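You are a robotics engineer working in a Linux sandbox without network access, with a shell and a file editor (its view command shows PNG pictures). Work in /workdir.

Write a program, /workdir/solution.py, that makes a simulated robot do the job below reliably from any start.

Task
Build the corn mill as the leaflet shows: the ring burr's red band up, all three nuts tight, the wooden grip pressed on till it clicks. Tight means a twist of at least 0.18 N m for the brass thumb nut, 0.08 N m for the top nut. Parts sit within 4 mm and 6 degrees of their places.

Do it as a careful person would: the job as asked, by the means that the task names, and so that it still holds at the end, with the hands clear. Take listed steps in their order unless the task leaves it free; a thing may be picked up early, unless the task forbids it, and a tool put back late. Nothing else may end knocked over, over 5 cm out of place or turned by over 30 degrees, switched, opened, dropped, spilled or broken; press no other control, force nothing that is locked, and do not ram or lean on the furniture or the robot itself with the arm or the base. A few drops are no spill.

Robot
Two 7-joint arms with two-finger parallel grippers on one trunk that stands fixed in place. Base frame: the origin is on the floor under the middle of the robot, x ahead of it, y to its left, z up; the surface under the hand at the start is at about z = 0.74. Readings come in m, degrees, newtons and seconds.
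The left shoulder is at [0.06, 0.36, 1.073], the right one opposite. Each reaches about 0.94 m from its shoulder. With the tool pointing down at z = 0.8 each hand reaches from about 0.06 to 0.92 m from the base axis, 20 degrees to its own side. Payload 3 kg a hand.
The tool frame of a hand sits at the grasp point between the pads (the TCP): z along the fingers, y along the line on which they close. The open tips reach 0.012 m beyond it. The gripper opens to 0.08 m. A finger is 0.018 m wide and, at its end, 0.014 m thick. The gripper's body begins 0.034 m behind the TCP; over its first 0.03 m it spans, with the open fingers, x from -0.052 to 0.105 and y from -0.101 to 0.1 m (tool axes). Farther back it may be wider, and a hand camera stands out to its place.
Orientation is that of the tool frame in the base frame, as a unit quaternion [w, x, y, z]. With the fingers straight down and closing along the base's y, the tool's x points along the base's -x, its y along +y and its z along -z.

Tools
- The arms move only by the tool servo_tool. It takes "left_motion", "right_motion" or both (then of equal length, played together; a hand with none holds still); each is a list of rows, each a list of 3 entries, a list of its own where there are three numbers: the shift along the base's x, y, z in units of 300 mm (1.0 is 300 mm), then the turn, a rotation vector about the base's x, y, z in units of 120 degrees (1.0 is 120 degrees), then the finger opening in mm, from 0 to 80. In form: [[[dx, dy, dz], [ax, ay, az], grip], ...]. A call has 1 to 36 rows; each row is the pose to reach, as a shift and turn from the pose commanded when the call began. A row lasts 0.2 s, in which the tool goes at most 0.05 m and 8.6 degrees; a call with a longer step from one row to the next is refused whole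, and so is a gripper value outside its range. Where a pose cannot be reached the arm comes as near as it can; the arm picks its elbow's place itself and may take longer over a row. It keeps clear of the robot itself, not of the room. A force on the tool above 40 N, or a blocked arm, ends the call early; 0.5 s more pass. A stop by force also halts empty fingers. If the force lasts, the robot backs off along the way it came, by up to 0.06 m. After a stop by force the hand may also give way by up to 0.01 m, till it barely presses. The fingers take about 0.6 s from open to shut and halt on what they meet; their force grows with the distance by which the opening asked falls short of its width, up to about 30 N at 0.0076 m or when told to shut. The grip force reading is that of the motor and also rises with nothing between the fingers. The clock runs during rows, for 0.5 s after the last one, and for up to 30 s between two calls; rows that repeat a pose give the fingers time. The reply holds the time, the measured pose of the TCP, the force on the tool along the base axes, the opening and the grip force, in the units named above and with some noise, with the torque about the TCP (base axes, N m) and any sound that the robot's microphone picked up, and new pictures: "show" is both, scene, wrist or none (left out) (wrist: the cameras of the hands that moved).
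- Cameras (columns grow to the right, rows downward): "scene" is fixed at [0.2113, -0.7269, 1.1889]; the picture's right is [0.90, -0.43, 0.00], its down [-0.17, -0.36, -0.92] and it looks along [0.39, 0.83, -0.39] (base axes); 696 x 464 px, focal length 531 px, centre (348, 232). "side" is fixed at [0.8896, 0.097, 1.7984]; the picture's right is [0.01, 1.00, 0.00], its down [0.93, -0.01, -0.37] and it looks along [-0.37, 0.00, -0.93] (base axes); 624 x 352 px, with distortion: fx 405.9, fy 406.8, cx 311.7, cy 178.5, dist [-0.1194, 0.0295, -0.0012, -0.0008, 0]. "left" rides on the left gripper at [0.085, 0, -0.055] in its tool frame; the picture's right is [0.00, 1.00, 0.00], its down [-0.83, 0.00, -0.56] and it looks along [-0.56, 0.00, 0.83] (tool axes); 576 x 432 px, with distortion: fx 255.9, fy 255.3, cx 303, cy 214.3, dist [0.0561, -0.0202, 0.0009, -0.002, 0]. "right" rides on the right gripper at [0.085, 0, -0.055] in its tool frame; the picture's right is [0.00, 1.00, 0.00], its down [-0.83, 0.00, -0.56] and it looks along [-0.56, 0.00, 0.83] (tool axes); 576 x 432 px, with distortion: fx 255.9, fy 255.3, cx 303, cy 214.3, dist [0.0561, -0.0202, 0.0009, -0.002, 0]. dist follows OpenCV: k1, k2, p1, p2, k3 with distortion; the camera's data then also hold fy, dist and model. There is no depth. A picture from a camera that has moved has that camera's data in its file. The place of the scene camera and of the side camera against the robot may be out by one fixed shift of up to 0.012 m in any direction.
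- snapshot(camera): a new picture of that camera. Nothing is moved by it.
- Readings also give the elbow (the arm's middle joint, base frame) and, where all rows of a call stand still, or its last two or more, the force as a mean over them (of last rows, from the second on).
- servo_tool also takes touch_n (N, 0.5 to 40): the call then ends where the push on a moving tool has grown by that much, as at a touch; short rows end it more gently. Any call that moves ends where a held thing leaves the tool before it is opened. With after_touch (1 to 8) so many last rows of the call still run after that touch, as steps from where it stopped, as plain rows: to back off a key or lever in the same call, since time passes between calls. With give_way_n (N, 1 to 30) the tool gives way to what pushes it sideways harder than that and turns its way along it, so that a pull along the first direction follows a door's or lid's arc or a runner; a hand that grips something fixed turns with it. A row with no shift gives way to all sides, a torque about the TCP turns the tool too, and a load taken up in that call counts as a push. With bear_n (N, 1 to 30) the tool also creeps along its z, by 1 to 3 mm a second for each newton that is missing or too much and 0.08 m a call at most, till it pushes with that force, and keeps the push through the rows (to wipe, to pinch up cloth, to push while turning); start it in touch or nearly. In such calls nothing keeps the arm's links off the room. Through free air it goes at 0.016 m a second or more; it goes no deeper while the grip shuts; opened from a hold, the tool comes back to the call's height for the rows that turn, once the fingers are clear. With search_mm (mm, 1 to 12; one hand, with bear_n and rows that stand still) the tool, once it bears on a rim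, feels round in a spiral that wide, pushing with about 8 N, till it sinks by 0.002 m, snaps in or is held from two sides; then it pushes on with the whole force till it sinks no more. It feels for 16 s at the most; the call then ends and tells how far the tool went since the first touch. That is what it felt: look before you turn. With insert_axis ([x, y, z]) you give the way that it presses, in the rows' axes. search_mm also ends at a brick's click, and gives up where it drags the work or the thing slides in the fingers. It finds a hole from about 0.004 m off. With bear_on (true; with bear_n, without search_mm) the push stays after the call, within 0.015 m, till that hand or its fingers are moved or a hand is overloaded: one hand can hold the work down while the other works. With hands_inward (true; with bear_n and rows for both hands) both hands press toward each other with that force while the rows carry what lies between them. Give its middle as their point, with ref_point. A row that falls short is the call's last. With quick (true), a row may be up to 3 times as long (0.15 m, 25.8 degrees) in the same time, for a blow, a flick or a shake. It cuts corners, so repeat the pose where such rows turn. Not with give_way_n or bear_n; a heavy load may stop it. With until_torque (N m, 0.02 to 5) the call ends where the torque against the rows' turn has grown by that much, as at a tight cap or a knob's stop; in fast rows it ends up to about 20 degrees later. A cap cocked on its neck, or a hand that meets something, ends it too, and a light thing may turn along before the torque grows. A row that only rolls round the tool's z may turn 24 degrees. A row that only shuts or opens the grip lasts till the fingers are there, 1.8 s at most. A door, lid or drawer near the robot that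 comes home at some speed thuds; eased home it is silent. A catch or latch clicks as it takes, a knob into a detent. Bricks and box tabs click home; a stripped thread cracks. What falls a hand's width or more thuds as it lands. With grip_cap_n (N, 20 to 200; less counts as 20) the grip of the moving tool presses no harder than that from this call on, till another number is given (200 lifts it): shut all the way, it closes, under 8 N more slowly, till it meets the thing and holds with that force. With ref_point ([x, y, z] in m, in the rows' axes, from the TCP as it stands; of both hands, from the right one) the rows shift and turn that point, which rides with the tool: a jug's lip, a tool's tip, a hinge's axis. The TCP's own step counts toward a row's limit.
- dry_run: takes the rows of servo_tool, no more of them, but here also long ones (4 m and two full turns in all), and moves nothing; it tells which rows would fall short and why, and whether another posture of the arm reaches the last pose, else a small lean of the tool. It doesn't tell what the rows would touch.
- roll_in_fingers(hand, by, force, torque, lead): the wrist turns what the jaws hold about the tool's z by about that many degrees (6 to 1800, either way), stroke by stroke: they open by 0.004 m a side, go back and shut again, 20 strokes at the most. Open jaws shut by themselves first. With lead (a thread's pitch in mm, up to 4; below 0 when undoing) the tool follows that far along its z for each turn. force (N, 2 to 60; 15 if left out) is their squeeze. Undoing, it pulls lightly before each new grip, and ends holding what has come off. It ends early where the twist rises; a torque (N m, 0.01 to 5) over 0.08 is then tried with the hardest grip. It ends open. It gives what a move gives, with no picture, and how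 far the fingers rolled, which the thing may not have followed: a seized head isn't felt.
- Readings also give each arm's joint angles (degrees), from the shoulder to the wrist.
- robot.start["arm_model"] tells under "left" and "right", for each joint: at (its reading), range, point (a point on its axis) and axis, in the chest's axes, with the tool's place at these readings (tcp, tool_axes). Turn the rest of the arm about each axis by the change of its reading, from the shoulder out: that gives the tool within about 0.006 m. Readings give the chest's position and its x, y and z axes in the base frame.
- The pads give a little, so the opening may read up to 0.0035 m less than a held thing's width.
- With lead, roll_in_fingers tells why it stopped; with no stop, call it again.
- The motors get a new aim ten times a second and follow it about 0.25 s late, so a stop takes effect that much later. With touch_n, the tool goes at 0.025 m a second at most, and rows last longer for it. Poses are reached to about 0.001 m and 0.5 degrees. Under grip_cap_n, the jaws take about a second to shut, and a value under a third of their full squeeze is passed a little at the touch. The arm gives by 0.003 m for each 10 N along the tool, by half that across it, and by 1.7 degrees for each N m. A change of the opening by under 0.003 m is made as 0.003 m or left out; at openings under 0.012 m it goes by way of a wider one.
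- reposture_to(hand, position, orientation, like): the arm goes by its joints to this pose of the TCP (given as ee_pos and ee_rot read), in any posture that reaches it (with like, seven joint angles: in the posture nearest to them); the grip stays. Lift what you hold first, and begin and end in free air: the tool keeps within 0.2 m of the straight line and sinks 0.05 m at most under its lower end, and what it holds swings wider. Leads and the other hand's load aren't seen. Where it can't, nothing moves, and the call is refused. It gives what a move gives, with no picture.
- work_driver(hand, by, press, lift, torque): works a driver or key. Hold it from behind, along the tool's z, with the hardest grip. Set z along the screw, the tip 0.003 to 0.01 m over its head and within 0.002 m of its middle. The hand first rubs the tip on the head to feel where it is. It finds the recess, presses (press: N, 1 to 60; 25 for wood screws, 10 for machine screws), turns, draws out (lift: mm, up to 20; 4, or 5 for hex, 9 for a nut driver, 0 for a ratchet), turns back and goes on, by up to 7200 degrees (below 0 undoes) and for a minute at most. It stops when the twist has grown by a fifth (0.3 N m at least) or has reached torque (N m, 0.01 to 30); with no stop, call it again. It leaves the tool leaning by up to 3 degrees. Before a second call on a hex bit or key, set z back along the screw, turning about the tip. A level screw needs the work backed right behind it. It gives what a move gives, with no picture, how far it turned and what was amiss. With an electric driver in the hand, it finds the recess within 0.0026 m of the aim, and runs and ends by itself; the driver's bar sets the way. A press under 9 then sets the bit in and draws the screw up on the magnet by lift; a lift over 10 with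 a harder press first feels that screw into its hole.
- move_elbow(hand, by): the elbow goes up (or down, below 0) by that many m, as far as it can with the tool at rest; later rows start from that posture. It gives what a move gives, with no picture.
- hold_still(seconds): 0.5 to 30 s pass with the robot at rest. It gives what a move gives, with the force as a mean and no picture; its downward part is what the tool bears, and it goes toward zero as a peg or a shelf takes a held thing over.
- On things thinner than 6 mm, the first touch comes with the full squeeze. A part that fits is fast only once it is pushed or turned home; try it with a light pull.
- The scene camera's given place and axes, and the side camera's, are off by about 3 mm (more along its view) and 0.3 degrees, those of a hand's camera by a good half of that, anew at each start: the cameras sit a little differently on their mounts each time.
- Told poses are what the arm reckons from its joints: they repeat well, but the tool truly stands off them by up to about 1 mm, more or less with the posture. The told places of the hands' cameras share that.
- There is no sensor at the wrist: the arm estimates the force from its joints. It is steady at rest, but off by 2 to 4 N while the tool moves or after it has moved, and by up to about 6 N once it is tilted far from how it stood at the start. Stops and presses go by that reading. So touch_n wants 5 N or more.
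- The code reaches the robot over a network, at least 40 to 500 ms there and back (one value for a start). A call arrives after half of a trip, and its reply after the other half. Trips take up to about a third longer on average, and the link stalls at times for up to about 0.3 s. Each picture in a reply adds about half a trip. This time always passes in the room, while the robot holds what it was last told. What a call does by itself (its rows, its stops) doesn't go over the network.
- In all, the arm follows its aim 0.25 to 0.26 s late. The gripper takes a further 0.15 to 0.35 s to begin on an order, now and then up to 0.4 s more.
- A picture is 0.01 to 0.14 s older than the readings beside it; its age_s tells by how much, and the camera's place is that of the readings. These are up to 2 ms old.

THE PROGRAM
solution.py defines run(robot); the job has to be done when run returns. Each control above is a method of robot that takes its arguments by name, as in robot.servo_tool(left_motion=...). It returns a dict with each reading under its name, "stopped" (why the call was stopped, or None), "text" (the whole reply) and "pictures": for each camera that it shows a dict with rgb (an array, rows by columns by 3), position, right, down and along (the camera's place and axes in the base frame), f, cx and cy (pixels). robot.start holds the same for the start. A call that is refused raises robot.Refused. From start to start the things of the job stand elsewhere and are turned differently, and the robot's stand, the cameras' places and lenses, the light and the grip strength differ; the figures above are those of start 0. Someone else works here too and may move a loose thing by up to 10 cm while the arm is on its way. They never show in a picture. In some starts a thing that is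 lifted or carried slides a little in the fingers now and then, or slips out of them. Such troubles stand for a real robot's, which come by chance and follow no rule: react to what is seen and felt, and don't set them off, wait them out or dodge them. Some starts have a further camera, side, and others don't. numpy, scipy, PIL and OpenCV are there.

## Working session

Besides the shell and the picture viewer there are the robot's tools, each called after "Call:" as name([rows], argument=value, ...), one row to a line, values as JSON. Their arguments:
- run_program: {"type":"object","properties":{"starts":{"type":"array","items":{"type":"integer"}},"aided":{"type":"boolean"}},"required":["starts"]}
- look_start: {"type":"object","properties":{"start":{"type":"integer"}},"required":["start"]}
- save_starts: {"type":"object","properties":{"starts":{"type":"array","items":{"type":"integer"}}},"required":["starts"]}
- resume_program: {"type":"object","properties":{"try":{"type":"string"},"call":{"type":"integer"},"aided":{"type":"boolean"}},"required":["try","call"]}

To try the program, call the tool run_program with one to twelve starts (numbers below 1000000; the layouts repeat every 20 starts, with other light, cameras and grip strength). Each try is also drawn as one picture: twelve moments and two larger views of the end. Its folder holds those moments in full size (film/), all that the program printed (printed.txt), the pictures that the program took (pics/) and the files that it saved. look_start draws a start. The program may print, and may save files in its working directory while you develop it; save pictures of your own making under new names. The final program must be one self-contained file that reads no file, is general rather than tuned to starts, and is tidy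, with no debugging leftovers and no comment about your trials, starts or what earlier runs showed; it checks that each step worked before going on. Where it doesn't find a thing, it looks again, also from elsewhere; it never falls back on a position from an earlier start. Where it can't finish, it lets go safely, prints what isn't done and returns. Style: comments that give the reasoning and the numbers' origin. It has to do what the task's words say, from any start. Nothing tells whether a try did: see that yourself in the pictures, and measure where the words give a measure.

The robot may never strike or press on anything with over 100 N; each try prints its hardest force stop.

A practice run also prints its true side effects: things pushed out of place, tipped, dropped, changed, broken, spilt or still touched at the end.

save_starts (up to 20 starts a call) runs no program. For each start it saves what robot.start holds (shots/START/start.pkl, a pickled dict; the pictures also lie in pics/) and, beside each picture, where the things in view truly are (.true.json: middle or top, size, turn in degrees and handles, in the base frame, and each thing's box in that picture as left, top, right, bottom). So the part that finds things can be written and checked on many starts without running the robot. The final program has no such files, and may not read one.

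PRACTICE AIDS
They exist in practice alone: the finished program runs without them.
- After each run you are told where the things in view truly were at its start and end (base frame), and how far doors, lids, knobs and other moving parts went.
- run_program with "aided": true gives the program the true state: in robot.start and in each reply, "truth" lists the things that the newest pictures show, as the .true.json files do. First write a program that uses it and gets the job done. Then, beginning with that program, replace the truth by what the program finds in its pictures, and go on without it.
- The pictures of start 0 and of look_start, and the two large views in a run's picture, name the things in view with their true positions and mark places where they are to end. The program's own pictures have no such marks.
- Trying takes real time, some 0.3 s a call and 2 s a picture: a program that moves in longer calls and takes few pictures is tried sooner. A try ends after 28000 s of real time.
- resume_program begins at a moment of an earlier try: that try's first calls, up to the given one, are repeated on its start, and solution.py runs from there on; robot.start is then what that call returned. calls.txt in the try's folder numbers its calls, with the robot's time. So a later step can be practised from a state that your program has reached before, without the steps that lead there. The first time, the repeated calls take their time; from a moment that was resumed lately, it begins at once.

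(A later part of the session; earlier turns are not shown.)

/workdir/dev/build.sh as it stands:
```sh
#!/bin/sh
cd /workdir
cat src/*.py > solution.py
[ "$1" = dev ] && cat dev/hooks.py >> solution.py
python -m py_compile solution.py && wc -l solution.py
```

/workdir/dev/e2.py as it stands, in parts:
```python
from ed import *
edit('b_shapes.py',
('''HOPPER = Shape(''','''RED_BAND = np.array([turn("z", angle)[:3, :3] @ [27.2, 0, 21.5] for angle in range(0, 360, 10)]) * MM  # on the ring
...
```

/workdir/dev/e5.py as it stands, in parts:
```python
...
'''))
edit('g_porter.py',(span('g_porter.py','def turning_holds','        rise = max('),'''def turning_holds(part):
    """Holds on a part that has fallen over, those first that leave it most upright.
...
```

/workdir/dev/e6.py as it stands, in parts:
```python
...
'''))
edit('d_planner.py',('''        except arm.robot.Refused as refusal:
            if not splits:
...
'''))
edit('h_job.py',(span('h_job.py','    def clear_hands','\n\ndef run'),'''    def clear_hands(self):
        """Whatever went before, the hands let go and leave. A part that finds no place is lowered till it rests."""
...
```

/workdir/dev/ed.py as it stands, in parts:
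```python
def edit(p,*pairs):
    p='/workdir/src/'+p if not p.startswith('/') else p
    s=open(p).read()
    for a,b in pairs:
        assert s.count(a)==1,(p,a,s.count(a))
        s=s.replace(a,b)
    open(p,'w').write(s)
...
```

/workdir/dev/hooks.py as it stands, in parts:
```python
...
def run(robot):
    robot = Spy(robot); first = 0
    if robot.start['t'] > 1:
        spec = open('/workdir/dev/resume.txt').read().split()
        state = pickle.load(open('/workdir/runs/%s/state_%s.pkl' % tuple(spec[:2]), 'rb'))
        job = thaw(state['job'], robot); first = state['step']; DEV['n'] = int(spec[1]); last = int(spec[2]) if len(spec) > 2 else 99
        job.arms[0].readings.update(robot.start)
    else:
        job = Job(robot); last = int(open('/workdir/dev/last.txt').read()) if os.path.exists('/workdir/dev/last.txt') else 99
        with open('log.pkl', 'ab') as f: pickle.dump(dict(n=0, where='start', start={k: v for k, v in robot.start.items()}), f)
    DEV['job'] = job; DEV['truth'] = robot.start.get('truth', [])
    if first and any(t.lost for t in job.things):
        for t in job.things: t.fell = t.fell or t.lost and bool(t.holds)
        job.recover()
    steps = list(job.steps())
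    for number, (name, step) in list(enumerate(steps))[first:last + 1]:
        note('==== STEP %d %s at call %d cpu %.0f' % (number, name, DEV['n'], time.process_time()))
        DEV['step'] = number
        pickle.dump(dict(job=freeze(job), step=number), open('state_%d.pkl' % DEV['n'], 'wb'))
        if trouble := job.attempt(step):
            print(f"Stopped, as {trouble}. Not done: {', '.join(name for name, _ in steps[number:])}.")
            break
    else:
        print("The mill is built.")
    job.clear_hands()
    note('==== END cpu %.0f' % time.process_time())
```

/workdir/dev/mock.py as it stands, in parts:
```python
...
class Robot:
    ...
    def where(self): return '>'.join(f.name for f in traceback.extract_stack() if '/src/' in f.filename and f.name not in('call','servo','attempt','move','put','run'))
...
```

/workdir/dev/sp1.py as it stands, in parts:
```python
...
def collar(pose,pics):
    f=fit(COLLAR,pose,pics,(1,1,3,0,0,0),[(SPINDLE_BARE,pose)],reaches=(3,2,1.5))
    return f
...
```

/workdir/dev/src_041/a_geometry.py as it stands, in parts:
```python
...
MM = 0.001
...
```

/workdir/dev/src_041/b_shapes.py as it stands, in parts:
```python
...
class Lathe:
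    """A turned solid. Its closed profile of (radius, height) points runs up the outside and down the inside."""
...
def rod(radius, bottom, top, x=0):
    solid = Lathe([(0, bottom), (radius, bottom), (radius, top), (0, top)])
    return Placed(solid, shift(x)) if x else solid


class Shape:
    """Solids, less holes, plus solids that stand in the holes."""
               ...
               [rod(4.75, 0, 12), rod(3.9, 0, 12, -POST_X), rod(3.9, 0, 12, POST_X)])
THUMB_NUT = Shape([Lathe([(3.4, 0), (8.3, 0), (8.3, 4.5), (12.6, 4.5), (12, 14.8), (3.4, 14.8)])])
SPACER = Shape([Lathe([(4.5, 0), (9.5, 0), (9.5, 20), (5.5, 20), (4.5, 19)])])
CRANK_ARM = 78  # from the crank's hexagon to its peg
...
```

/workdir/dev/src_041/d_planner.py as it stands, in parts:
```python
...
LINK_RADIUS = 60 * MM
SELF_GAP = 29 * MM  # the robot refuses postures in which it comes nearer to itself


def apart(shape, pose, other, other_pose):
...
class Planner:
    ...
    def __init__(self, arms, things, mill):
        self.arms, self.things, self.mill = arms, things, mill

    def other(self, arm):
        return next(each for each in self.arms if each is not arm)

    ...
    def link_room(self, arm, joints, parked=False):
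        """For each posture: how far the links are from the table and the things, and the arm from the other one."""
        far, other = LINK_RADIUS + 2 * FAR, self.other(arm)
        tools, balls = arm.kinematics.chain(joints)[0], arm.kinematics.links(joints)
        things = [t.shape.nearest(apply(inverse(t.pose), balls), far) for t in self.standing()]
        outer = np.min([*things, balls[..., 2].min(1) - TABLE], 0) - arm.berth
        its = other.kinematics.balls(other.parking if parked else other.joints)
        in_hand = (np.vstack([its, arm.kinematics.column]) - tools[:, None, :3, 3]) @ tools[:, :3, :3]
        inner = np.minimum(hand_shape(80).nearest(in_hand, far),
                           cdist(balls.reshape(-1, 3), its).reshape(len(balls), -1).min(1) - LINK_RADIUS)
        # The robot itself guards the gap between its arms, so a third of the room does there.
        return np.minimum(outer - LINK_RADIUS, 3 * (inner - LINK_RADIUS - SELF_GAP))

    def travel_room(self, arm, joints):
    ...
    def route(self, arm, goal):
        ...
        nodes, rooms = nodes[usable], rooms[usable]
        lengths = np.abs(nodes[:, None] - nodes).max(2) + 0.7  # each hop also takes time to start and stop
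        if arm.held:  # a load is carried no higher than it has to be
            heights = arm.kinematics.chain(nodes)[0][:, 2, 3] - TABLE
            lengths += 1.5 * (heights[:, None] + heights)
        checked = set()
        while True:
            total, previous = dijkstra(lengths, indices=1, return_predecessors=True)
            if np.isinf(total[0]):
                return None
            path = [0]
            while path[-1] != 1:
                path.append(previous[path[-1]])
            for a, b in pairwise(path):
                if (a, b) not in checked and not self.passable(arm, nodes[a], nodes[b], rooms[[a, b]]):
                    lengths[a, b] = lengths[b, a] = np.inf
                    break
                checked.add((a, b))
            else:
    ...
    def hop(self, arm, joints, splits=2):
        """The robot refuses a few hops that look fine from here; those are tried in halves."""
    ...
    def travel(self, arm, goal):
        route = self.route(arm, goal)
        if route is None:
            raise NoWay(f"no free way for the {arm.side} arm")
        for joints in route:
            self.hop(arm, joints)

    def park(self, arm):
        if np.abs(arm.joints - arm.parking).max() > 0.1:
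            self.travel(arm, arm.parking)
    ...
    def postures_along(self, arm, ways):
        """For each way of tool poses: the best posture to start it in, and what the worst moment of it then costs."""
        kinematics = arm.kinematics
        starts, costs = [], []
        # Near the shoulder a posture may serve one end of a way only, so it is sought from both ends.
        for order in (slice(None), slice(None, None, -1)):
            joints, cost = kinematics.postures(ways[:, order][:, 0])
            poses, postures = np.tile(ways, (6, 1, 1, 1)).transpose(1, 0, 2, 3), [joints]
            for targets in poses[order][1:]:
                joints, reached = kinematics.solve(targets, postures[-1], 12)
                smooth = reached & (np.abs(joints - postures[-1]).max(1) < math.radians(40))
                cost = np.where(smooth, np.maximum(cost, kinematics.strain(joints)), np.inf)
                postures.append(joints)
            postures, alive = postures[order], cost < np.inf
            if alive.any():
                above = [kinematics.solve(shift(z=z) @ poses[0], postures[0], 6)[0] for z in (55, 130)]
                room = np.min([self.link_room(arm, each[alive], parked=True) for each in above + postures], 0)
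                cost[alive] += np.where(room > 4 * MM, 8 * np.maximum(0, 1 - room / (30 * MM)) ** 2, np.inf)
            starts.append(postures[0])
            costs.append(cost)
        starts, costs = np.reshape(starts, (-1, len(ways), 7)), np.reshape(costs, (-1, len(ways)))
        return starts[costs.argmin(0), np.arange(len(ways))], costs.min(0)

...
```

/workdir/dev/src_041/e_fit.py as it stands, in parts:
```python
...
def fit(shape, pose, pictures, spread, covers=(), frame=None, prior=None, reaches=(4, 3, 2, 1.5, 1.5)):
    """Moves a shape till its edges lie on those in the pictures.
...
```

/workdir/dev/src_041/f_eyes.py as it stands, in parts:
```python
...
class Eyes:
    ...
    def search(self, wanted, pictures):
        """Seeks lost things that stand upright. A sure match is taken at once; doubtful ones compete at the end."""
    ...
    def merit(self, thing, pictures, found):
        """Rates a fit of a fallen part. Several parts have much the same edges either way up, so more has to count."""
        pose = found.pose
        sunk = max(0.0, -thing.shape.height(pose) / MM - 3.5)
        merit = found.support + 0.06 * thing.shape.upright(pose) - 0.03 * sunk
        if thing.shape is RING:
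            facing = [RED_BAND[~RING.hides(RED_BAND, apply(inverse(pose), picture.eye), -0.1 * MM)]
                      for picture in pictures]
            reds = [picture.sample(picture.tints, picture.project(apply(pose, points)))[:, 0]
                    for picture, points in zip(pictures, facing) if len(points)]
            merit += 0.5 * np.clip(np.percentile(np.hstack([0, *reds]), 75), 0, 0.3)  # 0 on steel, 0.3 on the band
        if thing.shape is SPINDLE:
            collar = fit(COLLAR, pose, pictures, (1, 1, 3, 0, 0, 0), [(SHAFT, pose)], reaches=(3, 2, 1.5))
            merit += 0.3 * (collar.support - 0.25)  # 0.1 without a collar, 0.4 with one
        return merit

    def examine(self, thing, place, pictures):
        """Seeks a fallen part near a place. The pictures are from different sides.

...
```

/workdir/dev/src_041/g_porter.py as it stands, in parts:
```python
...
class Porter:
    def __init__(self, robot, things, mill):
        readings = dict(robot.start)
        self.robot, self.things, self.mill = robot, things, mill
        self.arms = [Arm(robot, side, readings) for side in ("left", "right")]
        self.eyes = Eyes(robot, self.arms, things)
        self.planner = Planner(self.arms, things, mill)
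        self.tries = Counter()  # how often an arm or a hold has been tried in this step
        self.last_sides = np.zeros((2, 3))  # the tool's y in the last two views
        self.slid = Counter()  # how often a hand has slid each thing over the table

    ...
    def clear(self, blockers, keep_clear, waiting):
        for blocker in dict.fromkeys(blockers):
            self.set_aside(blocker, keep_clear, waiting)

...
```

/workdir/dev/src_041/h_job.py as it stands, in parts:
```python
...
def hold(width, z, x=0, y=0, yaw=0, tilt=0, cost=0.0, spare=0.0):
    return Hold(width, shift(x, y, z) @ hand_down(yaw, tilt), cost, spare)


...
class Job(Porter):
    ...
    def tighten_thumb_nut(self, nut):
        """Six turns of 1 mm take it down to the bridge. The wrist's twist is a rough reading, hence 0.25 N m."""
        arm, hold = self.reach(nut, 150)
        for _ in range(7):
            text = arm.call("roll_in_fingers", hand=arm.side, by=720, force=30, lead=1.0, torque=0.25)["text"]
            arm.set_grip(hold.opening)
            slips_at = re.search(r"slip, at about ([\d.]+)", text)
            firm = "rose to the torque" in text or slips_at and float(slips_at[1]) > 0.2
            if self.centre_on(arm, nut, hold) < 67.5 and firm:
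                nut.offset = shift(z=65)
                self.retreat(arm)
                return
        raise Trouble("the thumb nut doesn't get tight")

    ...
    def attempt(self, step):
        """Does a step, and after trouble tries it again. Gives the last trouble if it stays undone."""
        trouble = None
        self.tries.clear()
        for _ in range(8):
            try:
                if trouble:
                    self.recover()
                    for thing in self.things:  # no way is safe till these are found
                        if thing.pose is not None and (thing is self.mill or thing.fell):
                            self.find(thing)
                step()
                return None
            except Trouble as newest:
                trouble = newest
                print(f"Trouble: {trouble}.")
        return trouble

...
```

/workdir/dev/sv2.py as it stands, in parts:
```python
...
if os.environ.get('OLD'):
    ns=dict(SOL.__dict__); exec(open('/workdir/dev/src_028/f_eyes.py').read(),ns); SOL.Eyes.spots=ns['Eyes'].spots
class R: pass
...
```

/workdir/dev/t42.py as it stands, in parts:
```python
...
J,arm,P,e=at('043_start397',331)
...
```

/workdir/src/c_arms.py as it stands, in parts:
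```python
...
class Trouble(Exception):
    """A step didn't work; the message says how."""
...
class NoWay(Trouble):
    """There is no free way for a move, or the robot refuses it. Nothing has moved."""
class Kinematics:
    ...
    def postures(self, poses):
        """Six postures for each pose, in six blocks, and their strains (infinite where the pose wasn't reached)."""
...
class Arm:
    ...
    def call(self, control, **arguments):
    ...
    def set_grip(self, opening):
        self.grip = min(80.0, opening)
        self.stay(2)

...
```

```bash
cd /workdir; cat src/c_arms.py; cat dev/un.py dev/t40.py dev/t43.py dev/t42.py dev/exp_right.py dev/ed.py
```

```text
# ---------------------------------------------------------------- the arms

TOUCH = 6  # N; the force reading is off by up to 4 N while the arm moves


class Trouble(Exception):
    """A step didn't work; the message says how."""


class Slip(Trouble):
    """The held part has left the fingers."""


class NoWay(Trouble):
    """There is no free way for a move, or the robot refuses it. Nothing has moved."""


class Kinematics:
    """One arm's geometry, from the axes that the robot tells. Joint angles are in radians; all works on batches."""

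    def __init__(self, model, chest):
        self.at = np.radians(model["at"])
        self.low, self.high = np.radians(model["range"]).T
        self.points = np.array(model["point"]) + chest
        self.axes = unit(np.array(model["axis"], float))
        self.mirror = np.sign(self.axes[0, 2])  # the left arm is the right one's mirror image
        self.column = np.linspace(self.points[0], self.points[0] - 0.3 * UP, 7)  # what the shoulder stands on
        self.cross = np.array([np.cross(np.eye(3), axis) for axis in self.axes])
        self.tool = moved(np.eye(4), np.array(model["tcp"]) + chest)
        self.tool[:3, :3] = Rotation.from_matrix(np.array(model["tool_axes"]).T).as_matrix()

    def chain(self, joints):
        """The tool's pose, and each joint's point and axis."""
        angle = (np.atleast_2d(joints) - self.at)[..., None, None]
        steps = np.tile(np.eye(4), angle.shape[:2] + (1, 1))
        steps[..., :3, :3] += np.sin(angle) * self.cross + (1 - np.cos(angle)) * (self.cross @ self.cross)
        steps[..., :3, 3] = self.points - (steps[..., :3, :3] @ self.points[..., None])[..., 0]
        for joint in range(1, 7):
            steps[:, joint] = steps[:, joint - 1] @ steps[:, joint]
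        points = (steps[..., :3, :3] @ self.points[..., None])[..., 0] + steps[..., :3, 3]
        return steps[:, 6] @ self.tool, points, (steps[..., :3, :3] @ self.axes[..., None])[..., 0]

    def jacobian(self, joints):
        """The tool's pose and how it follows the joints; a radian of turn weighs like 0.3 m."""
        tool, points, axes = self.chain(joints)
        return tool, np.concatenate([np.cross(axes, tool[:, None, :3, 3] - points), 0.3 * axes], 2).transpose(0, 2, 1)

    def solve(self, poses, seeds, rounds=25, relax=0.0):
        """Damped least squares. With relax, the spare freedom takes the joints off their limits."""
        joints = np.array(seeds, float)
        middle, half = (self.high + self.low) / 2, (self.high - self.low) / 2
        for count in range(rounds):
            tool, jacobian = self.jacobian(joints)
            twist = Rotation.from_matrix(poses[:, :3, :3] @ tool[:, :3, :3].transpose(0, 2, 1)).as_rotvec()
            error = np.c_[poses[:, :3, 3] - tool[:, :3, 3], 0.3 * twist]
            wish = -((joints - middle) / half) ** 7 * relax * (count < rounds - 6)
            rest = error[..., None] - jacobian @ wish[..., None]
            back = jacobian.transpose(0, 2, 1)
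            change = wish + (back @ np.linalg.solve(jacobian @ back + 1e-4 * np.eye(6), rest))[..., 0]
            change /= np.maximum(1, np.abs(change).max(1) / 0.35)[:, None]
            joints = np.clip(joints + change, self.low, self.high)
        return joints, np.linalg.norm(error, axis=1) < 1 * MM

    def strain(self, joints):
        """How awkward postures are: near a joint's limit or a singularity, or with twisted links. About 0 is easy."""
        joints = np.atleast_2d(joints)
        room = np.degrees(np.minimum(joints - self.low, self.high - joints))
        weakest = np.linalg.svd(self.jacobian(joints)[1], compute_uv=False)[:, -1]
        return ((np.maximum(0, 1 - room / 22) ** 2).sum(1) * 6 + np.maximum(0, 1 - weakest / 0.09) ** 2 * 8
                + 0.35 * joints[:, 2] ** 2 + 0.2 * joints[:, 4] ** 2)

    def postures(self, poses):
        """Six postures for each pose, in six blocks, and their strains (infinite where the pose wasn't reached)."""
        away = poses[:, :3, 3] - self.points[0]
        bearing = np.arctan2(away[:, 1], away[:, 0]) * self.mirror
        # The search starts with the elbow up or swung to either side, and the last joint wound either way.
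        seeds = np.radians([[swing, 15, -swing, 130, 0, 45, roll] for swing in (0, -55, 55) for roll in (-140, 40)])
        seeds = (seeds[:, None] + bearing[:, None] * np.eye(7)[0]).reshape(-1, 7)
        joints, reached = self.solve(np.tile(poses, (6, 1, 1)), np.clip(seeds, self.low, self.high), 45, 0.5)
        return joints, np.where(reached, self.strain(joints), np.inf)

    def easiest(self, pose):
        joints, strain = self.postures(pose[None])
        return joints[strain.argmin()]

    def links(self, joints):
        """Centres of the balls that wrap the arm from its shoulder to its last joint.

        Shoulder and elbow are over 0.2 m wide, and the forearm passes the wrist on the inner side, 0.13 m out.
        """
        tool, points, axes = self.chain(joints)
        shoulder, upper, elbow, wrist, flange = (points[:, joint] for joint in (1, 2, 3, 4, 6))
        ahead, inward = self.mirror * axes[:, 4], self.mirror * axes[:, 5]
        corners = np.stack([shoulder - 0.07 * axes[:, 1], shoulder + 0.07 * axes[:, 1], shoulder, upper,
                            elbow - 0.055 * axes[:, 3], elbow + 0.055 * axes[:, 3], wrist - 0.31 * ahead, wrist,
                            wrist - 0.2 * ahead + 0.03 * inward, wrist + 0.075 * inward, wrist,
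                            flange - 0.14 * tool[:, :3, 2]], 1)
        return np.concatenate(np.linspace(corners[:, :-1], corners[:, 1:], 7), 1)

    def balls(self, joints):
        """Centres of balls that wrap the whole arm in one posture, with its column and its hand."""
        hand = apply(self.chain(joints)[0][0], hand_shape(80).outline[::50])
        return np.vstack([self.column, self.links(joints)[0], hand])


class Arm:
    """One arm with its hand. All moves are worked out from the measured pose."""

    def __init__(self, robot, side, readings):
        self.robot, self.side, self.readings = robot, side, readings
        self.kinematics = Kinematics(robot.start["arm_model"][side], np.array(robot.start["chest position"]))
        self.grip = 80.0  # the opening asked for, mm
        self.held = None  # the part in the fingers
        self.release = 80.0  # the opening that lets go of it
        self.clicked = False  # the microphone picked up a snap
        self.berth = 0.0  # the extra room that its links are given, once they have touched something
        # Where it waits: out on its own side, where the other arm never needs to go.
        sign = -self.kinematics.mirror
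        self.parking = self.kinematics.easiest(moved(hand_down(45 * sign), [0.30, 0.70 * sign, 1.15]))

    def reading(self, name):
        return np.array(self.readings[f"{self.side}_{name}"], float)

    @property
    def pose(self):
        pose = moved(np.eye(4), self.reading("ee_pos"))
        pose[:3, :3] = Rotation.from_quat(np.roll(self.reading("ee_rot"), -1)).as_matrix()
        return pose

    @property
    def joints(self):
        return np.radians(self.reading("joint angles"))

    @property
    def opening(self):
        return float(self.reading("gripper_width")) / MM

    @property
    def force(self):
        """The force on the tool, in N. Its zero drifts by a few N from posture to posture."""
        return self.reading("contact_force")

    @property
    def push(self):
        return self.force[2]

    def call(self, control, **arguments):
        try:
            reply = getattr(self.robot, control)(**arguments)
        except self.robot.Refused as refusal:
            raise NoWay(f"the {self.side} arm can't move so") from refusal
        self.readings.update(reply)
        self.clicked |= bool(re.search("heard.*(snap|click)", reply["text"]))
        if self.held and (self.opening < 1.5 or "left the tool" in (reply["stopped"] or "")):
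            part, self.held = self.held, None
            part.lose()
            raise Slip(f"the {part.name} slipped out of the fingers")
        if "leant on" in reply["text"]:
            self.berth += 10 * MM
            raise Trouble(f"the {self.side} arm touched something")
        return reply

    def servo(self, rows, **options):
        """Rows of (shift in m, rotation vector in degrees). Tells whether a stop that the options ask for came."""
        motion = [[list(offset / 0.3), list(twist / 120), float(self.grip)] for offset, twist in rows]
        stopped = self.call("servo_tool", **{f"{self.side}_motion": motion}, **options)["stopped"]
        if stopped and not options:
            raise Trouble(f"the {self.side} arm was stopped: {stopped}")
        return bool(stopped)

    def move(self, target, step=20.0, **options):
        """Goes straight to a pose, by `step` mm a row (0.2 s)."""
        offset, twist = target[:3, 3] - self.pose[:3, 3], rotation_between(self.pose, target)
        count = max(1, math.ceil(max(np.linalg.norm(offset) / MM / step, np.linalg.norm(twist) / min(8, step))))
        for done in range(0, count, 36):
            shares = np.arange(1, min(36, count - done) + 1) / count
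            if self.servo([(offset * share, twist * share) for share in shares], **options):
                return True
        return False

    def put(self, pose, step=20.0, **options):
        """Moves so that the held part gets to a pose."""
        return self.move(pose @ inverse(self.held.offset), step, **options)

    def advance(self, target, step=4.0):
        """Moves till it meets something, and tells the mm that are left. A first stop may be the reading's drift."""
        if self.move(target, step, touch_n=TOUCH) and gap(self.pose, target) > 3 * MM:
            self.move(moved(self.pose, 1.5 * MM * unit(self.pose[:3, 3] - target[:3, 3])))
            self.move(target, step, touch_n=TOUCH)
        return gap(self.pose, target) / MM

    def sink(self, goal):
        """Lowers the held part straight to a pose, and tells whether it got there."""
        self.advance(goal @ inverse(self.held.offset), 3)
        return self.held.pose[2, 3] - goal[2, 3] < 3.5 * MM

    def lower(self, goal):
        """Like `sink`, but where the part lands on a rim, the hand feels round for the hole.

        A loose pin is dragged along by that, so at last the part is lifted and set down 2 mm to each side.
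        """
        part, free = self.held, self.push
        if self.sink(goal):
            return True
        for _ in range(2):
            self.stay(3, bear_n=9, search_mm=4, insert_axis=[0, 0, -1])
            self.unload(free)
            if self.sink(moved(part.pose, UP * min(0, goal[2, 3] - part.pose[2, 3]))):
                return True
        for bearing in range(0, 360, 60):
            aside = moved(goal, 2 * MM * turn("z", bearing)[:3, 0])
            self.move(raised(self.pose, 2))
            self.put(moved(aside, UP * (part.pose[2, 3] - aside[2, 3])), touch_n=2 * TOUCH)
            if self.sink(aside):
                return True
        return False

    def roll(self, degrees, step=24.0, sink=0.0, **options):
        """Turns the downward tool clockwise as seen from above, going down by `sink` mm meanwhile."""
        if count := math.ceil(abs(degrees) / step):
            shares, axis = np.arange(1, count + 1) / count, self.pose[:3, 2]
            self.servo([(axis * sink * MM * share, axis * degrees * share) for share in shares], **options)

    def nudge(self, offset, **options):
        """Shifts the arm's aim by a few mm, however far the tool follows."""
        if np.any(offset):
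            self.servo([(offset * MM * share, np.zeros(3)) for share in (0.5, 1)], **options)

    def stay(self, rows=1, **options):
        return self.servo([(np.zeros(3), np.zeros(3))] * rows, **options)

        self.grip = min(80.0, opening)
        self.stay(2)

    def let_go(self, base=None):
        """Opens the fingers; the part stays on the table, or on another thing."""
        self.held.ride_on(base)
        self.held = None
        self.set_grip(self.release)

    def press(self, force, free):
        """Shifts the arm's aim till the downward tool pushes with a force. `free` is the reading in free air."""
        for _ in range(6):
            missing = force + self.force - free
            if np.linalg.norm(missing) < 2.5:
                break
            self.nudge(np.clip(missing * [0.25, 0.25, 0.42], -7, 7))  # mm for each N: the give of arm and pads

    def unload(self, free):
        """Rises till the push is back at what it read in free air. The arm gives by 0.3 mm for each N."""
        for _ in range(8):
            if self.push < free + 3.5:
                break
            self.nudge(UP * min(0.3 * (self.push - free), 5))

    def reposture(self, joints):
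        pose = self.kinematics.chain(joints)[0][0]
        orientation = np.roll(Rotation.from_matrix(pose[:3, :3]).as_quat(), 1)
        stopped = self.call("reposture_to", hand=self.side, position=list(pose[:3, 3]), orientation=list(orientation),
                            like=list(np.degrees(joints)))["stopped"]
        if stopped:
            raise Trouble(f"the {self.side} arm was stopped on its way: {stopped}")
"""Rebuilds the pictures of an unaided run."""
from re2 import *
import json
from PIL import Image
class Fake:
    class Refused(Exception): pass
    def __init__(s,start): s.start=start
def shot(run,name):
    p=json.load(open(f'/workdir/runs/{run}/pics/{name}.json')); p['rgb']=np.array(Image.open(f'/workdir/runs/{run}/pics/{name}.png').convert('RGB')); return p
def names(run):
    return sorted((f.split('/')[-1][:-4] for f in glob.glob(f'/workdir/runs/{run}/pics/*.png')),key=lambda n:int(n.split('_')[0]))
class Run:
    def __init__(s,run):
        s.run=run; start=pickle.load(open('/workdir/shots/%s/start.pkl'%run.split('start')[1],'rb'))
        s.J=J=Job(Fake(start)); s.told=dict(J.eyes.mounts); s.names=names(run)
        for arm in J.arms:
            J.eyes.calibrate(arm,[shot(run,n) for n in s.names if n.endswith(arm.side)][:3])
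        J.eyes.table=np.array([[0.15,-0.6],[1.0,0.6]])
    def pic(s,n,opening=80):
        name=next(x for x in s.names if int(x.split('_')[0])==n); p=shot(s.run,name); arm=next(a for a in s.J.arms if name.endswith(a.side))
        pose=told(p)@inverse(s.told[arm])
        return Picture(p,pose@s.J.eyes.mounts[arm],[(finger_shape(opening),pose)])
NUTS=[('041_start396',302,(310,315,325),(334,337,342),180),('041_start399',272,(277,283,288),(293,296,301),180),
      ('041_start394',330,(336,343,351),(357,360,365),0),('041_start400',458,(466,475,481),(485,488,493),0),('041_start400',504,(512,517,526),(530,533,538),0)]
def centre(P):
    """where the close views' axes cross"""
    A=sum(np.eye(3)-np.outer(p.pose[:3,2],p.pose[:3,2]) for p in P); b=sum((np.eye(3)-np.outer(p.pose[:3,2],p.pose[:3,2]))@p.eye for p in P)
    return np.linalg.solve(A,b)
from un import *
ims=[]
for run,far,close,near,lean in NUTS:
    R=Run(run); J=R.J; P=[R.pic(n) for n in close]; part=J.thumb_nuts[0]; c=centre(P); c[2]=TABLE+0.0074
    part.pose=on_table(*c[:2]); part.lose()
    sp=J.eyes.spots(part,P[:1]); spot=min(sp,key=lambda s:np.linalg.norm(s-c))
    M=[]; m0=J.eyes.merit
    def merit(t,p,f): v=m0(t,p,f); M.append((v,f)); return v
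    J.eyes.merit=merit
    J.eyes.examine(part,spot,P+[R.pic(far)])
    print(run,'true',lean,'->','LOST' if part.lost else 'lean %.0f'%lean_of(part.pose))
    for v,f in M[11:-1]: print('    merit %.2f sup %.2f pts %d lean %.0f h %.1f'%(v,f.support,f.points,lean_of(f.pose),part.shape.height(f.pose)/MM))
    for p in P+[R.pic(n,39) for n in near[:2]]+[R.pic(near[2],25)]:
        px=p.project(apply(part.pose,part.shape.middle)); r=0.022/p.pixel_size(c)
        ims.append(crop(np.clip(p.rgb*1.3,0,255).astype(np.uint8),px[0],px[1],r,250/(2*r)))
mont(ims,6,'/workdir/v/a.png')
from un import *
SOL.THUMB_NUT=NUT=Shape([Lathe([(4.6, 0), (7.9, 0), (7.9, 4.5), (12.6, 4.5), (12, 14.8), (3.4, 14.8), (3.4, 1.5)])])
BOSS,WHEEL=Shape([rod(7.9,0,4.5)]),Shape([rod(12.6,5.8,14.8)])
BOSS2=Shape([Lathe([(4.6,0),(7.9,0),(7.9,4.5),(4.6,4.5)])])
for run,far,close,near,lean in NUTS:
    R=Run(run); J=R.J; P=[R.pic(n) for n in close]+[R.pic(far)]; part=J.thumb_nuts[0]; c=centre(P[:3]); c[2]=TABLE+0.0074
    part.pose=on_table(*c[:2]); part.lose()
    spot=min(J.eyes.spots(part,P[:1]),key=lambda s:np.linalg.norm(s-c))
    M=[]; m0=J.eyes.merit
    def merit(t,p,f): v=m0(t,p,f); M.append((v,f)); return v
    J.eyes.merit=merit
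    J.eyes.examine(part,spot,P)
    print(run,'true',lean,'->','LOST' if part.lost else 'lean %.0f'%lean_of(part.pose))
    for v,f in M[11:-1]:
        b=fit(BOSS,f.pose,P,(0.5,0.5,1,0,0,0),[(WHEEL,f.pose)],reaches=(2,1.5))
        print('    merit %.2f sup %.2f pts %d lean %.0f h %.1f'%(v,f.support,f.points,lean_of(f.pose),part.shape.height(f.pose)/MM),' boss %.2f/%d'%(b.support,b.points))
from re2 import *
import re
J,arm,P,e=at('043_start397',331)
st=pickle.load(open('/workdir/runs/043_start397/state_331.pkl','rb')); J=thaw(st['job']); arm=J.arms[1]; K=arm.kinematics
seat=Seat(J.spindle,143,120); way=[seat.pin.pose@shift(z=z) for z in (147,120)]
for hold in J.crank.holds:
    for p in J.picks(J.crank,hold,J.arms): print(p.pick.arm.side,round(p.cost,1),np.degrees(p.pick.joints).round(),[b.name for b in p.pick.blockers])
plan=J.plan_carry(J.crank,[raised(way[0],21),*way],J.crank.turns); goal=plan.pick.joints; print(np.degrees(goal).round(), np.degrees(K.low),np.degrees(K.high))
def gaps(q):
    q=np.atleast_2d(q); tools=K.chain(q)[0]; B=K.links(q); n=len(q)
    B=B.reshape(n,7,11,3)  # share, segment
    def hand(pts): return hand_shape(80).nearest((pts-tools[:,None,:3,3])@tools[:,:3,:3],0.4)
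    col=np.tile(K.column,(n,1,1)); sh=B[:,:,:2].reshape(n,-1,3); up=B[:,:,2:4].reshape(n,-1,3); wr=B[:,:,7:].reshape(n,-1,3)
    d=lambda a,b: np.linalg.norm(a[:,:,None]-b[:,None],axis=3).min((1,2))
    return np.c_[hand(col),hand(sh),hand(up),d(wr,col),d(wr,sh),d(wr,up)]/MM
print('hand-col hand-shoulder hand-upper wrist-col wrist-sh wrist-up')
print('goal',gaps(goal).round())
Q=[]
for f in glob.glob('/workdir/runs/0[2-4]*/notes.txt'):
    for l in open(f):
        if m:=re.search(r' repo .* ([lr]) p\[.* q\[(.*?)\]',l): Q.append([float(x) for x in m[2].split()])
Q=np.array(Q); G=gaps(np.radians(Q)); print(len(Q)); 
for k in range(6):
    i=np.argsort(G[:,k])[:6]; print(k,G[i,k].round(),Q[i[0]],Q[i[3]])
print(np.sort(Q[:,3])[-30:])
print(gaps(np.radians([[54,-34,-75,166,-53,41,-135],[44,-27,-75,163,-54,36,-118]])).round())

def run(robot):
    robot = Spy(robot); job = Job(robot); DEV['job'] = job; DEV['truth'] = robot.start.get('truth', [])
    with open('log.pkl', 'ab') as f: pickle.dump(dict(n=0, where='start', start={k: v for k, v in robot.start.items()}), f)
    job.attempt(job.find_all)
    rng = np.random.default_rng(int(robot.start['left_ee_pos'][0] * 1e4))
    def state(part):
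        ts = []
        for cam in ('scene', 'left', 'right'):
            ts += [t for t in robot.robot.snapshot(camera=cam)['truth'] if t['name'] == TRUE_NAME.get(part.name, part.name)]; DEV['n'] += 1
            if ts: break
        return [(t['tilt'], t['foot_top_z']) for t in ts[:2]]
    for part in [job.grip, job.hopper, job.ring, [job.cone, job.spacer, job.top_nut, job.thumb_nuts[0]][rng.integers(4)]]:
        try:
            job.tries.clear(); job.find(part.root)
            plan = job.plan_lift(part, ())
            if plan is None or plan.pick.blockers: _print('SKIP', part.name); continue
            before = part.pose
            arm = job.take(part, plan)
            place = before[:3, 3] + 0.06 * rng.uniform() * unit(job.mill.pose[:3, 3] - before[:3, 3]) + np.r_[rng.normal(size=2) * 0.02, 0]
            ways = []
            for _ in range(30):
                tilt = rng.choice([-1, 1]) * rng.uniform(45, 75) if part is not job.spindle else rng.uniform(-20, 20)
                pose = raised(part.shape.laid(hand_down(rng.uniform(0, 360), tilt) @ part.offset, place + np.r_[rng.normal(size=2) * 0.02, 0]), rng.uniform(25, 60))
                ways.append([raised(pose, 40) @ inverse(part.offset), pose @ inverse(part.offset)])
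            options = [o for o in job.planner.options([arm], ways, 60, (part.shape, part.offset)) if o.cost < 8]
            if not options: _print('SKIP', part.name, 'no drop pose'); job.put_down(arm); continue
            o = options[rng.integers(len(options))]; job.planner.start(o); arm.move(o.way[-1])
            arm.held = None; part.lose(); arm.set_grip(arm.release + 6); arm.call('hold_still', seconds=2); job.recover()
            _print('DROP', part.name, state(part), '#%d' % DEV['n']); note('==== DROP', part.name)
            pickle.dump(dict(job=freeze(job), step=1), open('state_%d.pkl' % DEV['n'], 'wb'))
            def stand():
                for count in range(5):
                    job.find(part.root)
                    if not part.fell: return _print('  stands after', count)
                    job.set_aside(part)
                raise Trouble('still lying')
            job.attempt(stand)
            _print('  END', part.name, state(part), '#%d' % DEV['n'])
            if part.lost: part.fell = False
        except Trouble as e:
            _print('trouble', part.name, e)
            job.attempt(job.recover)
    job.clear_hands()
def edit(p,*pairs):
    p='/workdir/src/'+p if not p.startswith('/') else p
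    s=open(p).read()
    for a,b in pairs:
        assert s.count(a)==1,(p,a,s.count(a))
        s=s.replace(a,b)
    open(p,'w').write(s)
def span(p,a,b):
    s=open('/workdir/src/'+p).read(); i=s.index(a); return s[i:s.index(b,i)]
```

```bash
cd /workdir/dev; rm -f last.txt
grep -h -A3 "roll .*tighten_thumb_nut" ../runs/040*/notes.txt | grep -o "rose to the torque\|slip, at about [0-9.]*\|measure_rise thumb nut \[[^]]*\]\|roll .*tighten_thumb" | cut -c1-60 | head -40
cat > /tmp/e1.py <<'EOF'
import sys; sys.path.insert(0,'/workdir/dev')
from ed import *
edit('b_shapes.py',("THUMB_NUT = Shape([Lathe([(3.4, 0), (8.3, 0), (8.3, 4.5), (12.6, 4.5), (12, 14.8), (3.4, 14.8)])])\n",
"THUMB_NUT = Shape([Lathe([(4.6, 0), (7.9, 0), (7.9, 4.5), (12.6, 4.5), (12, 14.8), (3.4, 14.8), (3.4, 1.5)])])\nBOSS, WHEEL = Shape([rod(7.9, 0, 4.5)]), Shape([rod(12.6, 5.8, 14.8)])  # of the thumb nut\n"))
edit('f_eyes.py',("""            merit += 0.3 * (collar.support - 0.25)  # 0.1 without a collar, 0.4 with one
""","""            merit += 0.3 * (collar.support - 0.25)  # 0.1 without a collar, 0.4 with one
        if thing.shape is THUMB_NUT:
            boss = fit(BOSS, pose, pictures, (0.5, 0.5, 1, 0, 0, 0), [(WHEEL, pose)], reaches=(2, 1.5))
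            merit += 0.01 * min(boss.points, 120) * (boss.support - 0.2)  # 0.1 without a boss, 0.4 with one
"""))
edit('d_planner.py',
("""        self.arms, self.things, self.mill = arms, things, mill

    def other""","""        self.arms, self.things, self.mill = arms, things, mill
        self.missed = []  # (arm, posture) for each time in this step that no way led there

    def other"""),
('''"""For each posture: how far the links are from the table and the things, and the arm from the other one."""''',
 '''"""For each posture: how far the links are from the table and the things, and the arm from the robot."""'''),
("""        # The robot itself guards the gap between its arms, so a third of the room does there.
        return np.minimum(outer - LINK_RADIUS, 3 * (inner - LINK_RADIUS - SELF_GAP))
""","""        folded = np.array([cdist(each[:14], each[49:]).min() for each in balls]) - FOLD_GAP  # shoulder and wrist
        # The robot itself guards the gaps between its own parts, so a third of the room does there.
        return np.minimum(outer - LINK_RADIUS, 3 * np.minimum(inner - LINK_RADIUS - SELF_GAP, folded))
"""),
("""SELF_GAP = 29 * MM  # the robot refuses postures in which it comes nearer to itself
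""","""SELF_GAP = 29 * MM  # the robot refuses postures in which it comes nearer to itself
FOLD_GAP = 128 * MM  # the same for the middles of one arm's wrist and shoulder
"""),
("""        route = self.route(arm, goal)
        if route is None:
            raise NoWay(f"no free way for the {arm.side} arm")
        for joints in route:
            self.hop(arm, joints)
""","""        try:
            route = self.route(arm, goal)
            for joints in route:
                self.hop(arm, joints)
        except NoWay:
            self.missed.append((arm, goal))
            raise
"""),
("""            if np.isinf(total[0]):
                return None
""","""            if np.isinf(total[0]):
                raise NoWay(f"no free way for the {arm.side} arm")
"""),
("""            starts.append(postures[0])
""","""            misses = sum(np.abs(postures[0] - goal).max(1) < 0.35 for whose, goal in self.missed if whose is arm)
            cost += np.where(misses < 2, 10 * misses, np.inf)
            starts.append(postures[0])
"""))
edit('d_planner.py',("""            route = self.route(arm, goal)
            for joints in route:
""","""            for joints in self.route(arm, goal):
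"""))
edit('c_arms.py',("""        return np.concatenate(np.linspace(corners[:, :-1], corners[:, 1:], 7), 1)""",
"""        return np.linspace(corners[:, :-1], corners[:, 1:], 7, axis=2).reshape(len(corners), -1, 3)"""),
('''"""Centres of the balls that wrap the arm from its shoulder to its last joint.''','''"""Centres of the balls that wrap the arm from its shoulder to its last joint, seven from corner to corner.'''))
edit('h_job.py',("""        self.tries.clear()
""","""        self.tries.clear()
        self.planner.missed.clear()
"""),
("""        for _ in range(7):
            text = arm.call("roll_in_fingers", hand=arm.side, by=720, force=30, lead=1.0, torque=0.25)["text"]
            arm.set_grip(hold.opening)
            slips_at = re.search(r"slip, at about ([\\d.]+)", text)
            firm = "rose to the torque" in text or slips_at and float(slips_at[1]) > 0.2
""","""        for _ in range(7):
            if self.tries[nut] == 4:  # more wrenching at a firm nut would only turn the mill
                raise Trouble("the thumb nut is firm, but doesn't show down on the bridge")
            text = arm.call("roll_in_fingers", hand=arm.side, by=720, force=30, lead=1.0, torque=0.25)["text"]
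            arm.set_grip(hold.opening)
            slips_at = re.search(r"slip, at about ([\\d.]+)", text)
            firm = "rose to the torque" in text or bool(slips_at) and float(slips_at[1]) > 0.2
            self.tries[nut] += firm
"""))
edit('g_porter.py',("# how often an arm or a hold has been tried in this step","# how often an arm, a hold or a nut has been tried in this step"))
EOF
python /tmp/e1.py; grep -n "\.route(" ../src/*.py *.py | head; ./build.sh dev; python t40.py; python t42.py 2>&1 | head -30
```

```text
roll tighten_thumb
roll tighten_thumb
roll tighten_thumb
roll tighten_thumb
rose to the torque
roll tighten_thumb
roll tighten_thumb
roll tighten_thumb
rose to the torque
roll tighten_thumb
roll tighten_thumb
roll tighten_thumb
roll tighten_thumb
rose to the torque
roll tighten_thumb
roll tighten_thumb
roll tighten_thumb
rose to the torque
roll tighten_thumb
roll tighten_thumb
roll tighten_thumb
roll tighten_thumb
rose to the torque
roll tighten_thumb
roll tighten_thumb
roll tighten_thumb
rose to the torque
roll tighten_thumb
roll tighten_thumb
roll tighten_thumb
roll tighten_thumb
rose to the torque
roll tighten_thumb
roll tighten_thumb
roll tighten_thumb
rose to the torque
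roll tighten_thumb
roll tighten_thumb
roll tighten_thumb
roll tighten_thumb
../src/d_planner.py:205:            for joints in self.route(arm, goal):
exp_slip.py:12:        route = self.route(arm, goal)
solution_041.py:850:        route = self.route(arm, goal)
t21.py:14:print(J.planner.route(arm,pl[0].joints))
2522 solution.py
041_start396 true 180 -> lean 177
    merit 0.67 sup 0.66 pts 221 lean 2 h -5.3
    merit 0.67 sup 0.66 pts 223 lean 1 h -5.1
    merit 0.67 sup 0.66 pts 223 lean 3 h -5.2
    merit 0.45 sup 0.52 pts 220 lean 23 h -6.0
    merit 0.45 sup 0.45 pts 220 lean 37 h -4.9
    merit 0.31 sup 0.34 pts 224 lean 77 h -7.5
    merit 0.81 sup 0.57 pts 377 lean 178 h -2.1
    merit 0.80 sup 0.57 pts 372 lean 176 h -2.4
    merit 0.81 sup 0.57 pts 376 lean 177 h -2.1
    merit 0.82 sup 0.58 pts 373 lean 177 h -2.2
    merit 0.81 sup 0.58 pts 376 lean 177 h -2.0
    merit 0.81 sup 0.57 pts 377 lean 177 h -2.1
    merit 0.71 sup 0.51 pts 377 lean 177 h -0.1
    merit 0.69 sup 0.68 pts 222 lean 2 h -5.2
    merit 0.49 sup 0.43 pts 228 lean 2 h -0.0
041_start399 true 180 -> lean 178
    merit 0.67 sup 0.66 pts 216 lean 2 h -5.1
    merit 0.68 sup 0.67 pts 216 lean 3 h -5.1
    merit 0.66 sup 0.66 pts 212 lean 7 h -5.4
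    merit 0.64 sup 0.64 pts 217 lean 11 h -5.6
    merit 0.35 sup 0.30 pts 216 lean 66 h -1.4
    merit 0.30 sup 0.41 pts 205 lean 52 h -9.6
    merit 0.90 sup 0.62 pts 369 lean 178 h -1.8
    merit 0.89 sup 0.61 pts 369 lean 179 h -1.6
    merit 0.91 sup 0.63 pts 367 lean 178 h -1.7
    merit 0.87 sup 0.61 pts 369 lean 179 h -1.6
    merit 0.93 sup 0.63 pts 364 lean 178 h -1.5
    merit 0.93 sup 0.63 pts 366 lean 178 h -1.7
    merit 0.80 sup 0.54 pts 363 lean 178 h -0.1
    merit 0.67 sup 0.65 pts 219 lean 2 h -5.1
    merit 0.42 sup 0.36 pts 221 lean 2 h -0.0
041_start394 true 0 -> lean 0
    merit 0.70 sup 0.64 pts 238 lean 3 h 0.4
    merit 0.56 sup 0.55 pts 232 lean 16 h -4.0
    merit 0.69 sup 0.63 pts 238 lean 6 h -0.1
    merit 0.67 sup 0.59 pts 233 lean 12 h -3.5
    merit 0.54 sup 0.52 pts 232 lean 18 h -3.5
    merit 0.46 sup 0.46 pts 234 lean 27 h -2.1
    merit 0.12 sup 0.32 pts 363 lean 158 h -3.0
    merit 0.35 sup 0.31 pts 360 lean 152 h -0.5
    merit 0.18 sup 0.34 pts 365 lean 165 h -1.9
    merit 0.20 sup 0.36 pts 371 lean 166 h -1.5
    merit 0.18 sup 0.36 pts 388 lean 176 h 2.6
    merit 0.70 sup 0.64 pts 234 lean 3 h 0.2
    merit 0.68 sup 0.62 pts 233 lean 3 h -0.0
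    merit 0.17 sup 0.37 pts 386 lean 175 h 2.0
    merit 0.19 sup 0.36 pts 384 lean 175 h 0.0
041_start400 true 0 -> lean 0
    merit 0.66 sup 0.60 pts 229 lean 1 h 2.7
    merit 0.56 sup 0.56 pts 227 lean 19 h -1.1
    merit 0.66 sup 0.60 pts 226 lean 3 h -1.2
    merit 0.65 sup 0.59 pts 225 lean 2 h -1.0
    merit 0.64 sup 0.58 pts 225 lean 5 h -1.3
    merit 0.49 sup 0.44 pts 227 lean 38 h 0.5
    merit 0.30 sup 0.32 pts 352 lean 145 h 2.4
    merit 0.24 sup 0.36 pts 372 lean 158 h 0.5
    merit 0.31 sup 0.33 pts 355 lean 144 h 2.6
    merit 0.20 sup 0.38 pts 385 lean 179 h 3.2
    merit 0.19 sup 0.36 pts 378 lean 177 h 3.0
    merit 0.66 sup 0.60 pts 228 lean 3 h -1.3
    merit 0.63 sup 0.57 pts 229 lean 3 h -0.1
    merit 0.19 sup 0.37 pts 380 lean 175 h 2.9
    merit 0.16 sup 0.33 pts 371 lean 175 h 0.0
041_start400 true 0 -> lean 0
    merit 0.65 sup 0.59 pts 232 lean 1 h 2.5
    merit 0.63 sup 0.57 pts 236 lean 3 h 2.3
    merit 0.64 sup 0.58 pts 233 lean 2 h 2.2
    merit 0.64 sup 0.58 pts 233 lean 3 h 2.3
    merit 0.61 sup 0.55 pts 232 lean 6 h 2.1
    merit 0.50 sup 0.42 pts 221 lean 50 h 0.9
    merit 0.09 sup 0.22 pts 280 lean 113 h -7.1
    merit 0.24 sup 0.35 pts 375 lean 173 h 3.6
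    merit 0.24 sup 0.37 pts 376 lean 175 h 3.7
    merit 0.23 sup 0.35 pts 377 lean 177 h 3.9
    merit 0.26 sup 0.37 pts 373 lean 175 h 4.1
    merit 0.65 sup 0.59 pts 233 lean 2 h 2.4
    merit 0.57 sup 0.51 pts 231 lean 2 h 0.0
    merit 0.24 sup 0.36 pts 371 lean 174 h 3.7
    merit 0.17 sup 0.34 pts 374 lean 174 h 0.0
Traceback (most recent call last):
  File "/workdir/dev/t42.py", line 7, in <module>
    for p in J.picks(J.crank,hold,J.arms): print(p.pick.arm.side,round(p.cost,1),np.degrees(p.pick.joints).round(),[b.name for b in p.pick.blockers])
             ~~~~~~~^^^^^^^^^^^^^^^^^^^^^
  File "/workdir/src/g_porter.py", line 218, in picks
    options = self.planner.options(arms, ways, hold.opening, load, [part], self.movable(part, *waiting))
  File "/workdir/src/d_planner.py", line 275, in options
    for number, joints, strain in zip(free, *self.postures_along(arm, np.array(ways)[free])):
                                             ~~~~~~~~~~~~~~~~~~~^^^^^^^^^^^^^^^^^^^^^^^^^^^
  File "/workdir/src/d_planner.py", line 238, in postures_along
    misses = sum(np.abs(postures[0] - goal).max(1) < 0.35 for whose, goal in self.missed if whose is arm)
                                                                             ^^^^^^^^^^^
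AttributeError: 'Planner' object has no attribute 'missed'
```

```bash
cd /workdir/dev; cat exp_slip.py; cat re2.py | head -40; sed -i "s/job = thaw(state\['job'\], robot); first/job = thaw(state['job'], robot); job.planner.missed = []; first/" hooks.py
sed -i "s/J=thaw(st\['job'\]); arm/J=thaw(st['job']); J.planner.missed=[]; arm/" t42.py; sed -i 's/B=B.reshape(n,7,11,3)/B=B.reshape(n,11,7,3).transpose(0,2,1,3)/' t42.py; ./build.sh dev; python t42.py 2>&1 | head -30
```

```text
# forced slips, to practise the recovery
_spec = open('/workdir/dev/slips.txt').read().strip().split(';')
_travel = Planner.travel
def travel(self, arm, goal):
    job = DEV['job']
    if 'slips' not in DEV:
        DEV['rng'] = rng = np.random.default_rng(int(arm.robot.start['left_ee_pos'][0] * 1e4))
        names = _spec[0].split(','); DEV['slips'] = list(rng.choice(names, int(_spec[1]), replace=False)) if arm.robot.start['t'] < 1 else []
    if arm.held and stack_names().endswith('fetch>travel') and arm.held.name in DEV['slips']:
        part, rng = arm.held, DEV['rng']; DEV['slips'].remove(part.name)
        route = self.route(arm, goal)
        if route:
            path = np.vstack([np.linspace(a, b, 40) for a, b in pairwise([arm.joints, *route])])
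            places = arm.kinematics.chain(path)[0][:, :3, 3]
            way = np.r_[0, np.cumsum(np.linalg.norm(np.diff(places, axis=0), axis=1))]
            off = np.linalg.norm((places - job.mill.pose[:3, 3])[:, :2], axis=1) > 0.16
            limit = min(0.35, way[off].max() if off.any() else 0)
            k = int(np.searchsorted(way, max(0, rng.uniform(-0.3, 1) * limit)))
            for hop in route[:k // 40]: self.hop(arm, hop)
            if k > 1: self.hop(arm, path[k])
            ahead = unit(places[min(k + 4, len(path) - 1)] - places[k]) if k > 1 else UP
            speed = rng.uniform(0.015, 0.03); wide = arm.opening + (6 if part is not job.spindle else 12)
            arm.held = None
            arm.call('servo_tool', **{arm.side + '_motion': [[list(ahead * speed * (i + 1) / 0.3), [0, 0, 0], wide] for i in range(3)]})
            arm.held = part
            arm.robot.robot.hold_still(seconds=2); DEV['n'] += 1
            ts = []
            for cam in ('scene', arm.side):
                ts += [t for t in arm.robot.robot.snapshot(camera=cam).get('truth', []) if t['name'] == TRUE_NAME.get(part.name, part.name)]; DEV['n'] += 1
            print('FORCED %s from %.0f mm, now %s' % (part.name, part.shape.height(part.pose) / MM, sorted({(t['tilt'], round(t['centre'][2] * 1000 - 740)) for t in ts})))
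            arm.set_grip(0)
    _travel(self, arm, goal)
Planner.travel = travel

_recover = Porter.recover
def recover(self):
    # a state to resume from
    if any(t.lost for t in self.things): pickle.dump(dict(job=freeze(self), step=DEV['step']), open('state_%d.pkl' % DEV['n'], 'wb')); note('STATE', DEV['n'])
    _recover(self)
Porter.recover = recover
import os
os.environ['OMP_NUM_THREADS']=os.environ['OPENBLAS_NUM_THREADS']='1'
from lib import *
import io,time
TRUE_NAME = {'drawer': 'meal drawer', 'hopper': 'copper hopper', 'thumb nut': 'brass thumb nut', 'grip': 'wooden grip', 'leaflet': 'mill leaflet'}
def thaw(data):
    class Loader(pickle.Unpickler):
        def persistent_load(self,key): return None if key in('robot','none') else SOL.__dict__[key[6:]]
    return Loader(io.BytesIO(data)).load()
_L={}
def log(run):
    if run not in _L: _L[run]={e['n']:e for e in load('/workdir/runs/%s/log.pkl'%run) if e['n']}
    return _L[run]
def at(run,n):
    L=log(run); e=L[max(k for k in L if k<=n)]; J=thaw(e['job']); arm=next(a for a in J.arms if a.side==e['hand']); rgb(e)
    return J,arm,J.eyes.develop(arm,e['pic'],arm.pose),e
def truth(e,thing,pose=None):
    pose=thing.pose if pose is None else pose
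    ts=[t for t in e['truth'] or [] if t['name']==TRUE_NAME.get(thing.name,thing.name)]
    return min(ts,key=lambda t:np.linalg.norm(np.array(t['centre'])-pose[:3,3])) if ts else None
def err(e,thing,pose=None):
    pose=thing.pose if pose is None else pose; t=truth(e,thing,pose)
    if t is None: return np.full(3,np.nan)
    mid=np.array([0,0,thing.shape.middle[2]]); return (apply(pose,mid)-apply(true_pose(t),mid))/MM
def show(J,P,things,full=True,z=1):
    return overlay(P,[(t.shape,t.pose,J.eyes.covers(t,t.pose)) for t in things],z=z if full else 430,box=(288,216,288) if full else None)[72*z:-72*z] if full else overlay(P,[(t.shape,t.pose,J.eyes.covers(t,t.pose)) for t in things],z=430)
2522 solution.py
Traceback (most recent call last):
  File "/workdir/dev/t42.py", line 8, in <module>
    plan=J.plan_carry(J.crank,[raised(way[0],21),*way],J.crank.turns); goal=plan.pick.joints; print(np.degrees(goal).round(), np.degrees(K.low),np.degrees(K.high))
                                                                            ^^^^^^^^^
AttributeError: 'NoneType' object has no attribute 'pick'
```

```bash
cd /workdir/dev; cat resume.txt; echo "043_start397 331" > resume.txt; ls ../runs/043_start397/*.pkl | tr '\n' ' '
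```

```text
036_start373 490 14
../runs/043_start397/log.pkl ../runs/043_start397/state_0.pkl ../runs/043_start397/state_105.pkl ../runs/043_start397/state_133.pkl ../runs/043_start397/state_16.pkl ../runs/043_start397/state_160.pkl ../runs/043_start397/state_192.pkl ../runs/043_start397/state_221.pkl ../runs/043_start397/state_251.pkl ../runs/043_start397/state_276.pkl ../runs/043_start397/state_301.pkl ../runs/043_start397/state_331.pkl ../runs/043_start397/state_41.pkl ../runs/043_start397/state_52.pkl ../runs/043_start397/state_75.pkl 
```

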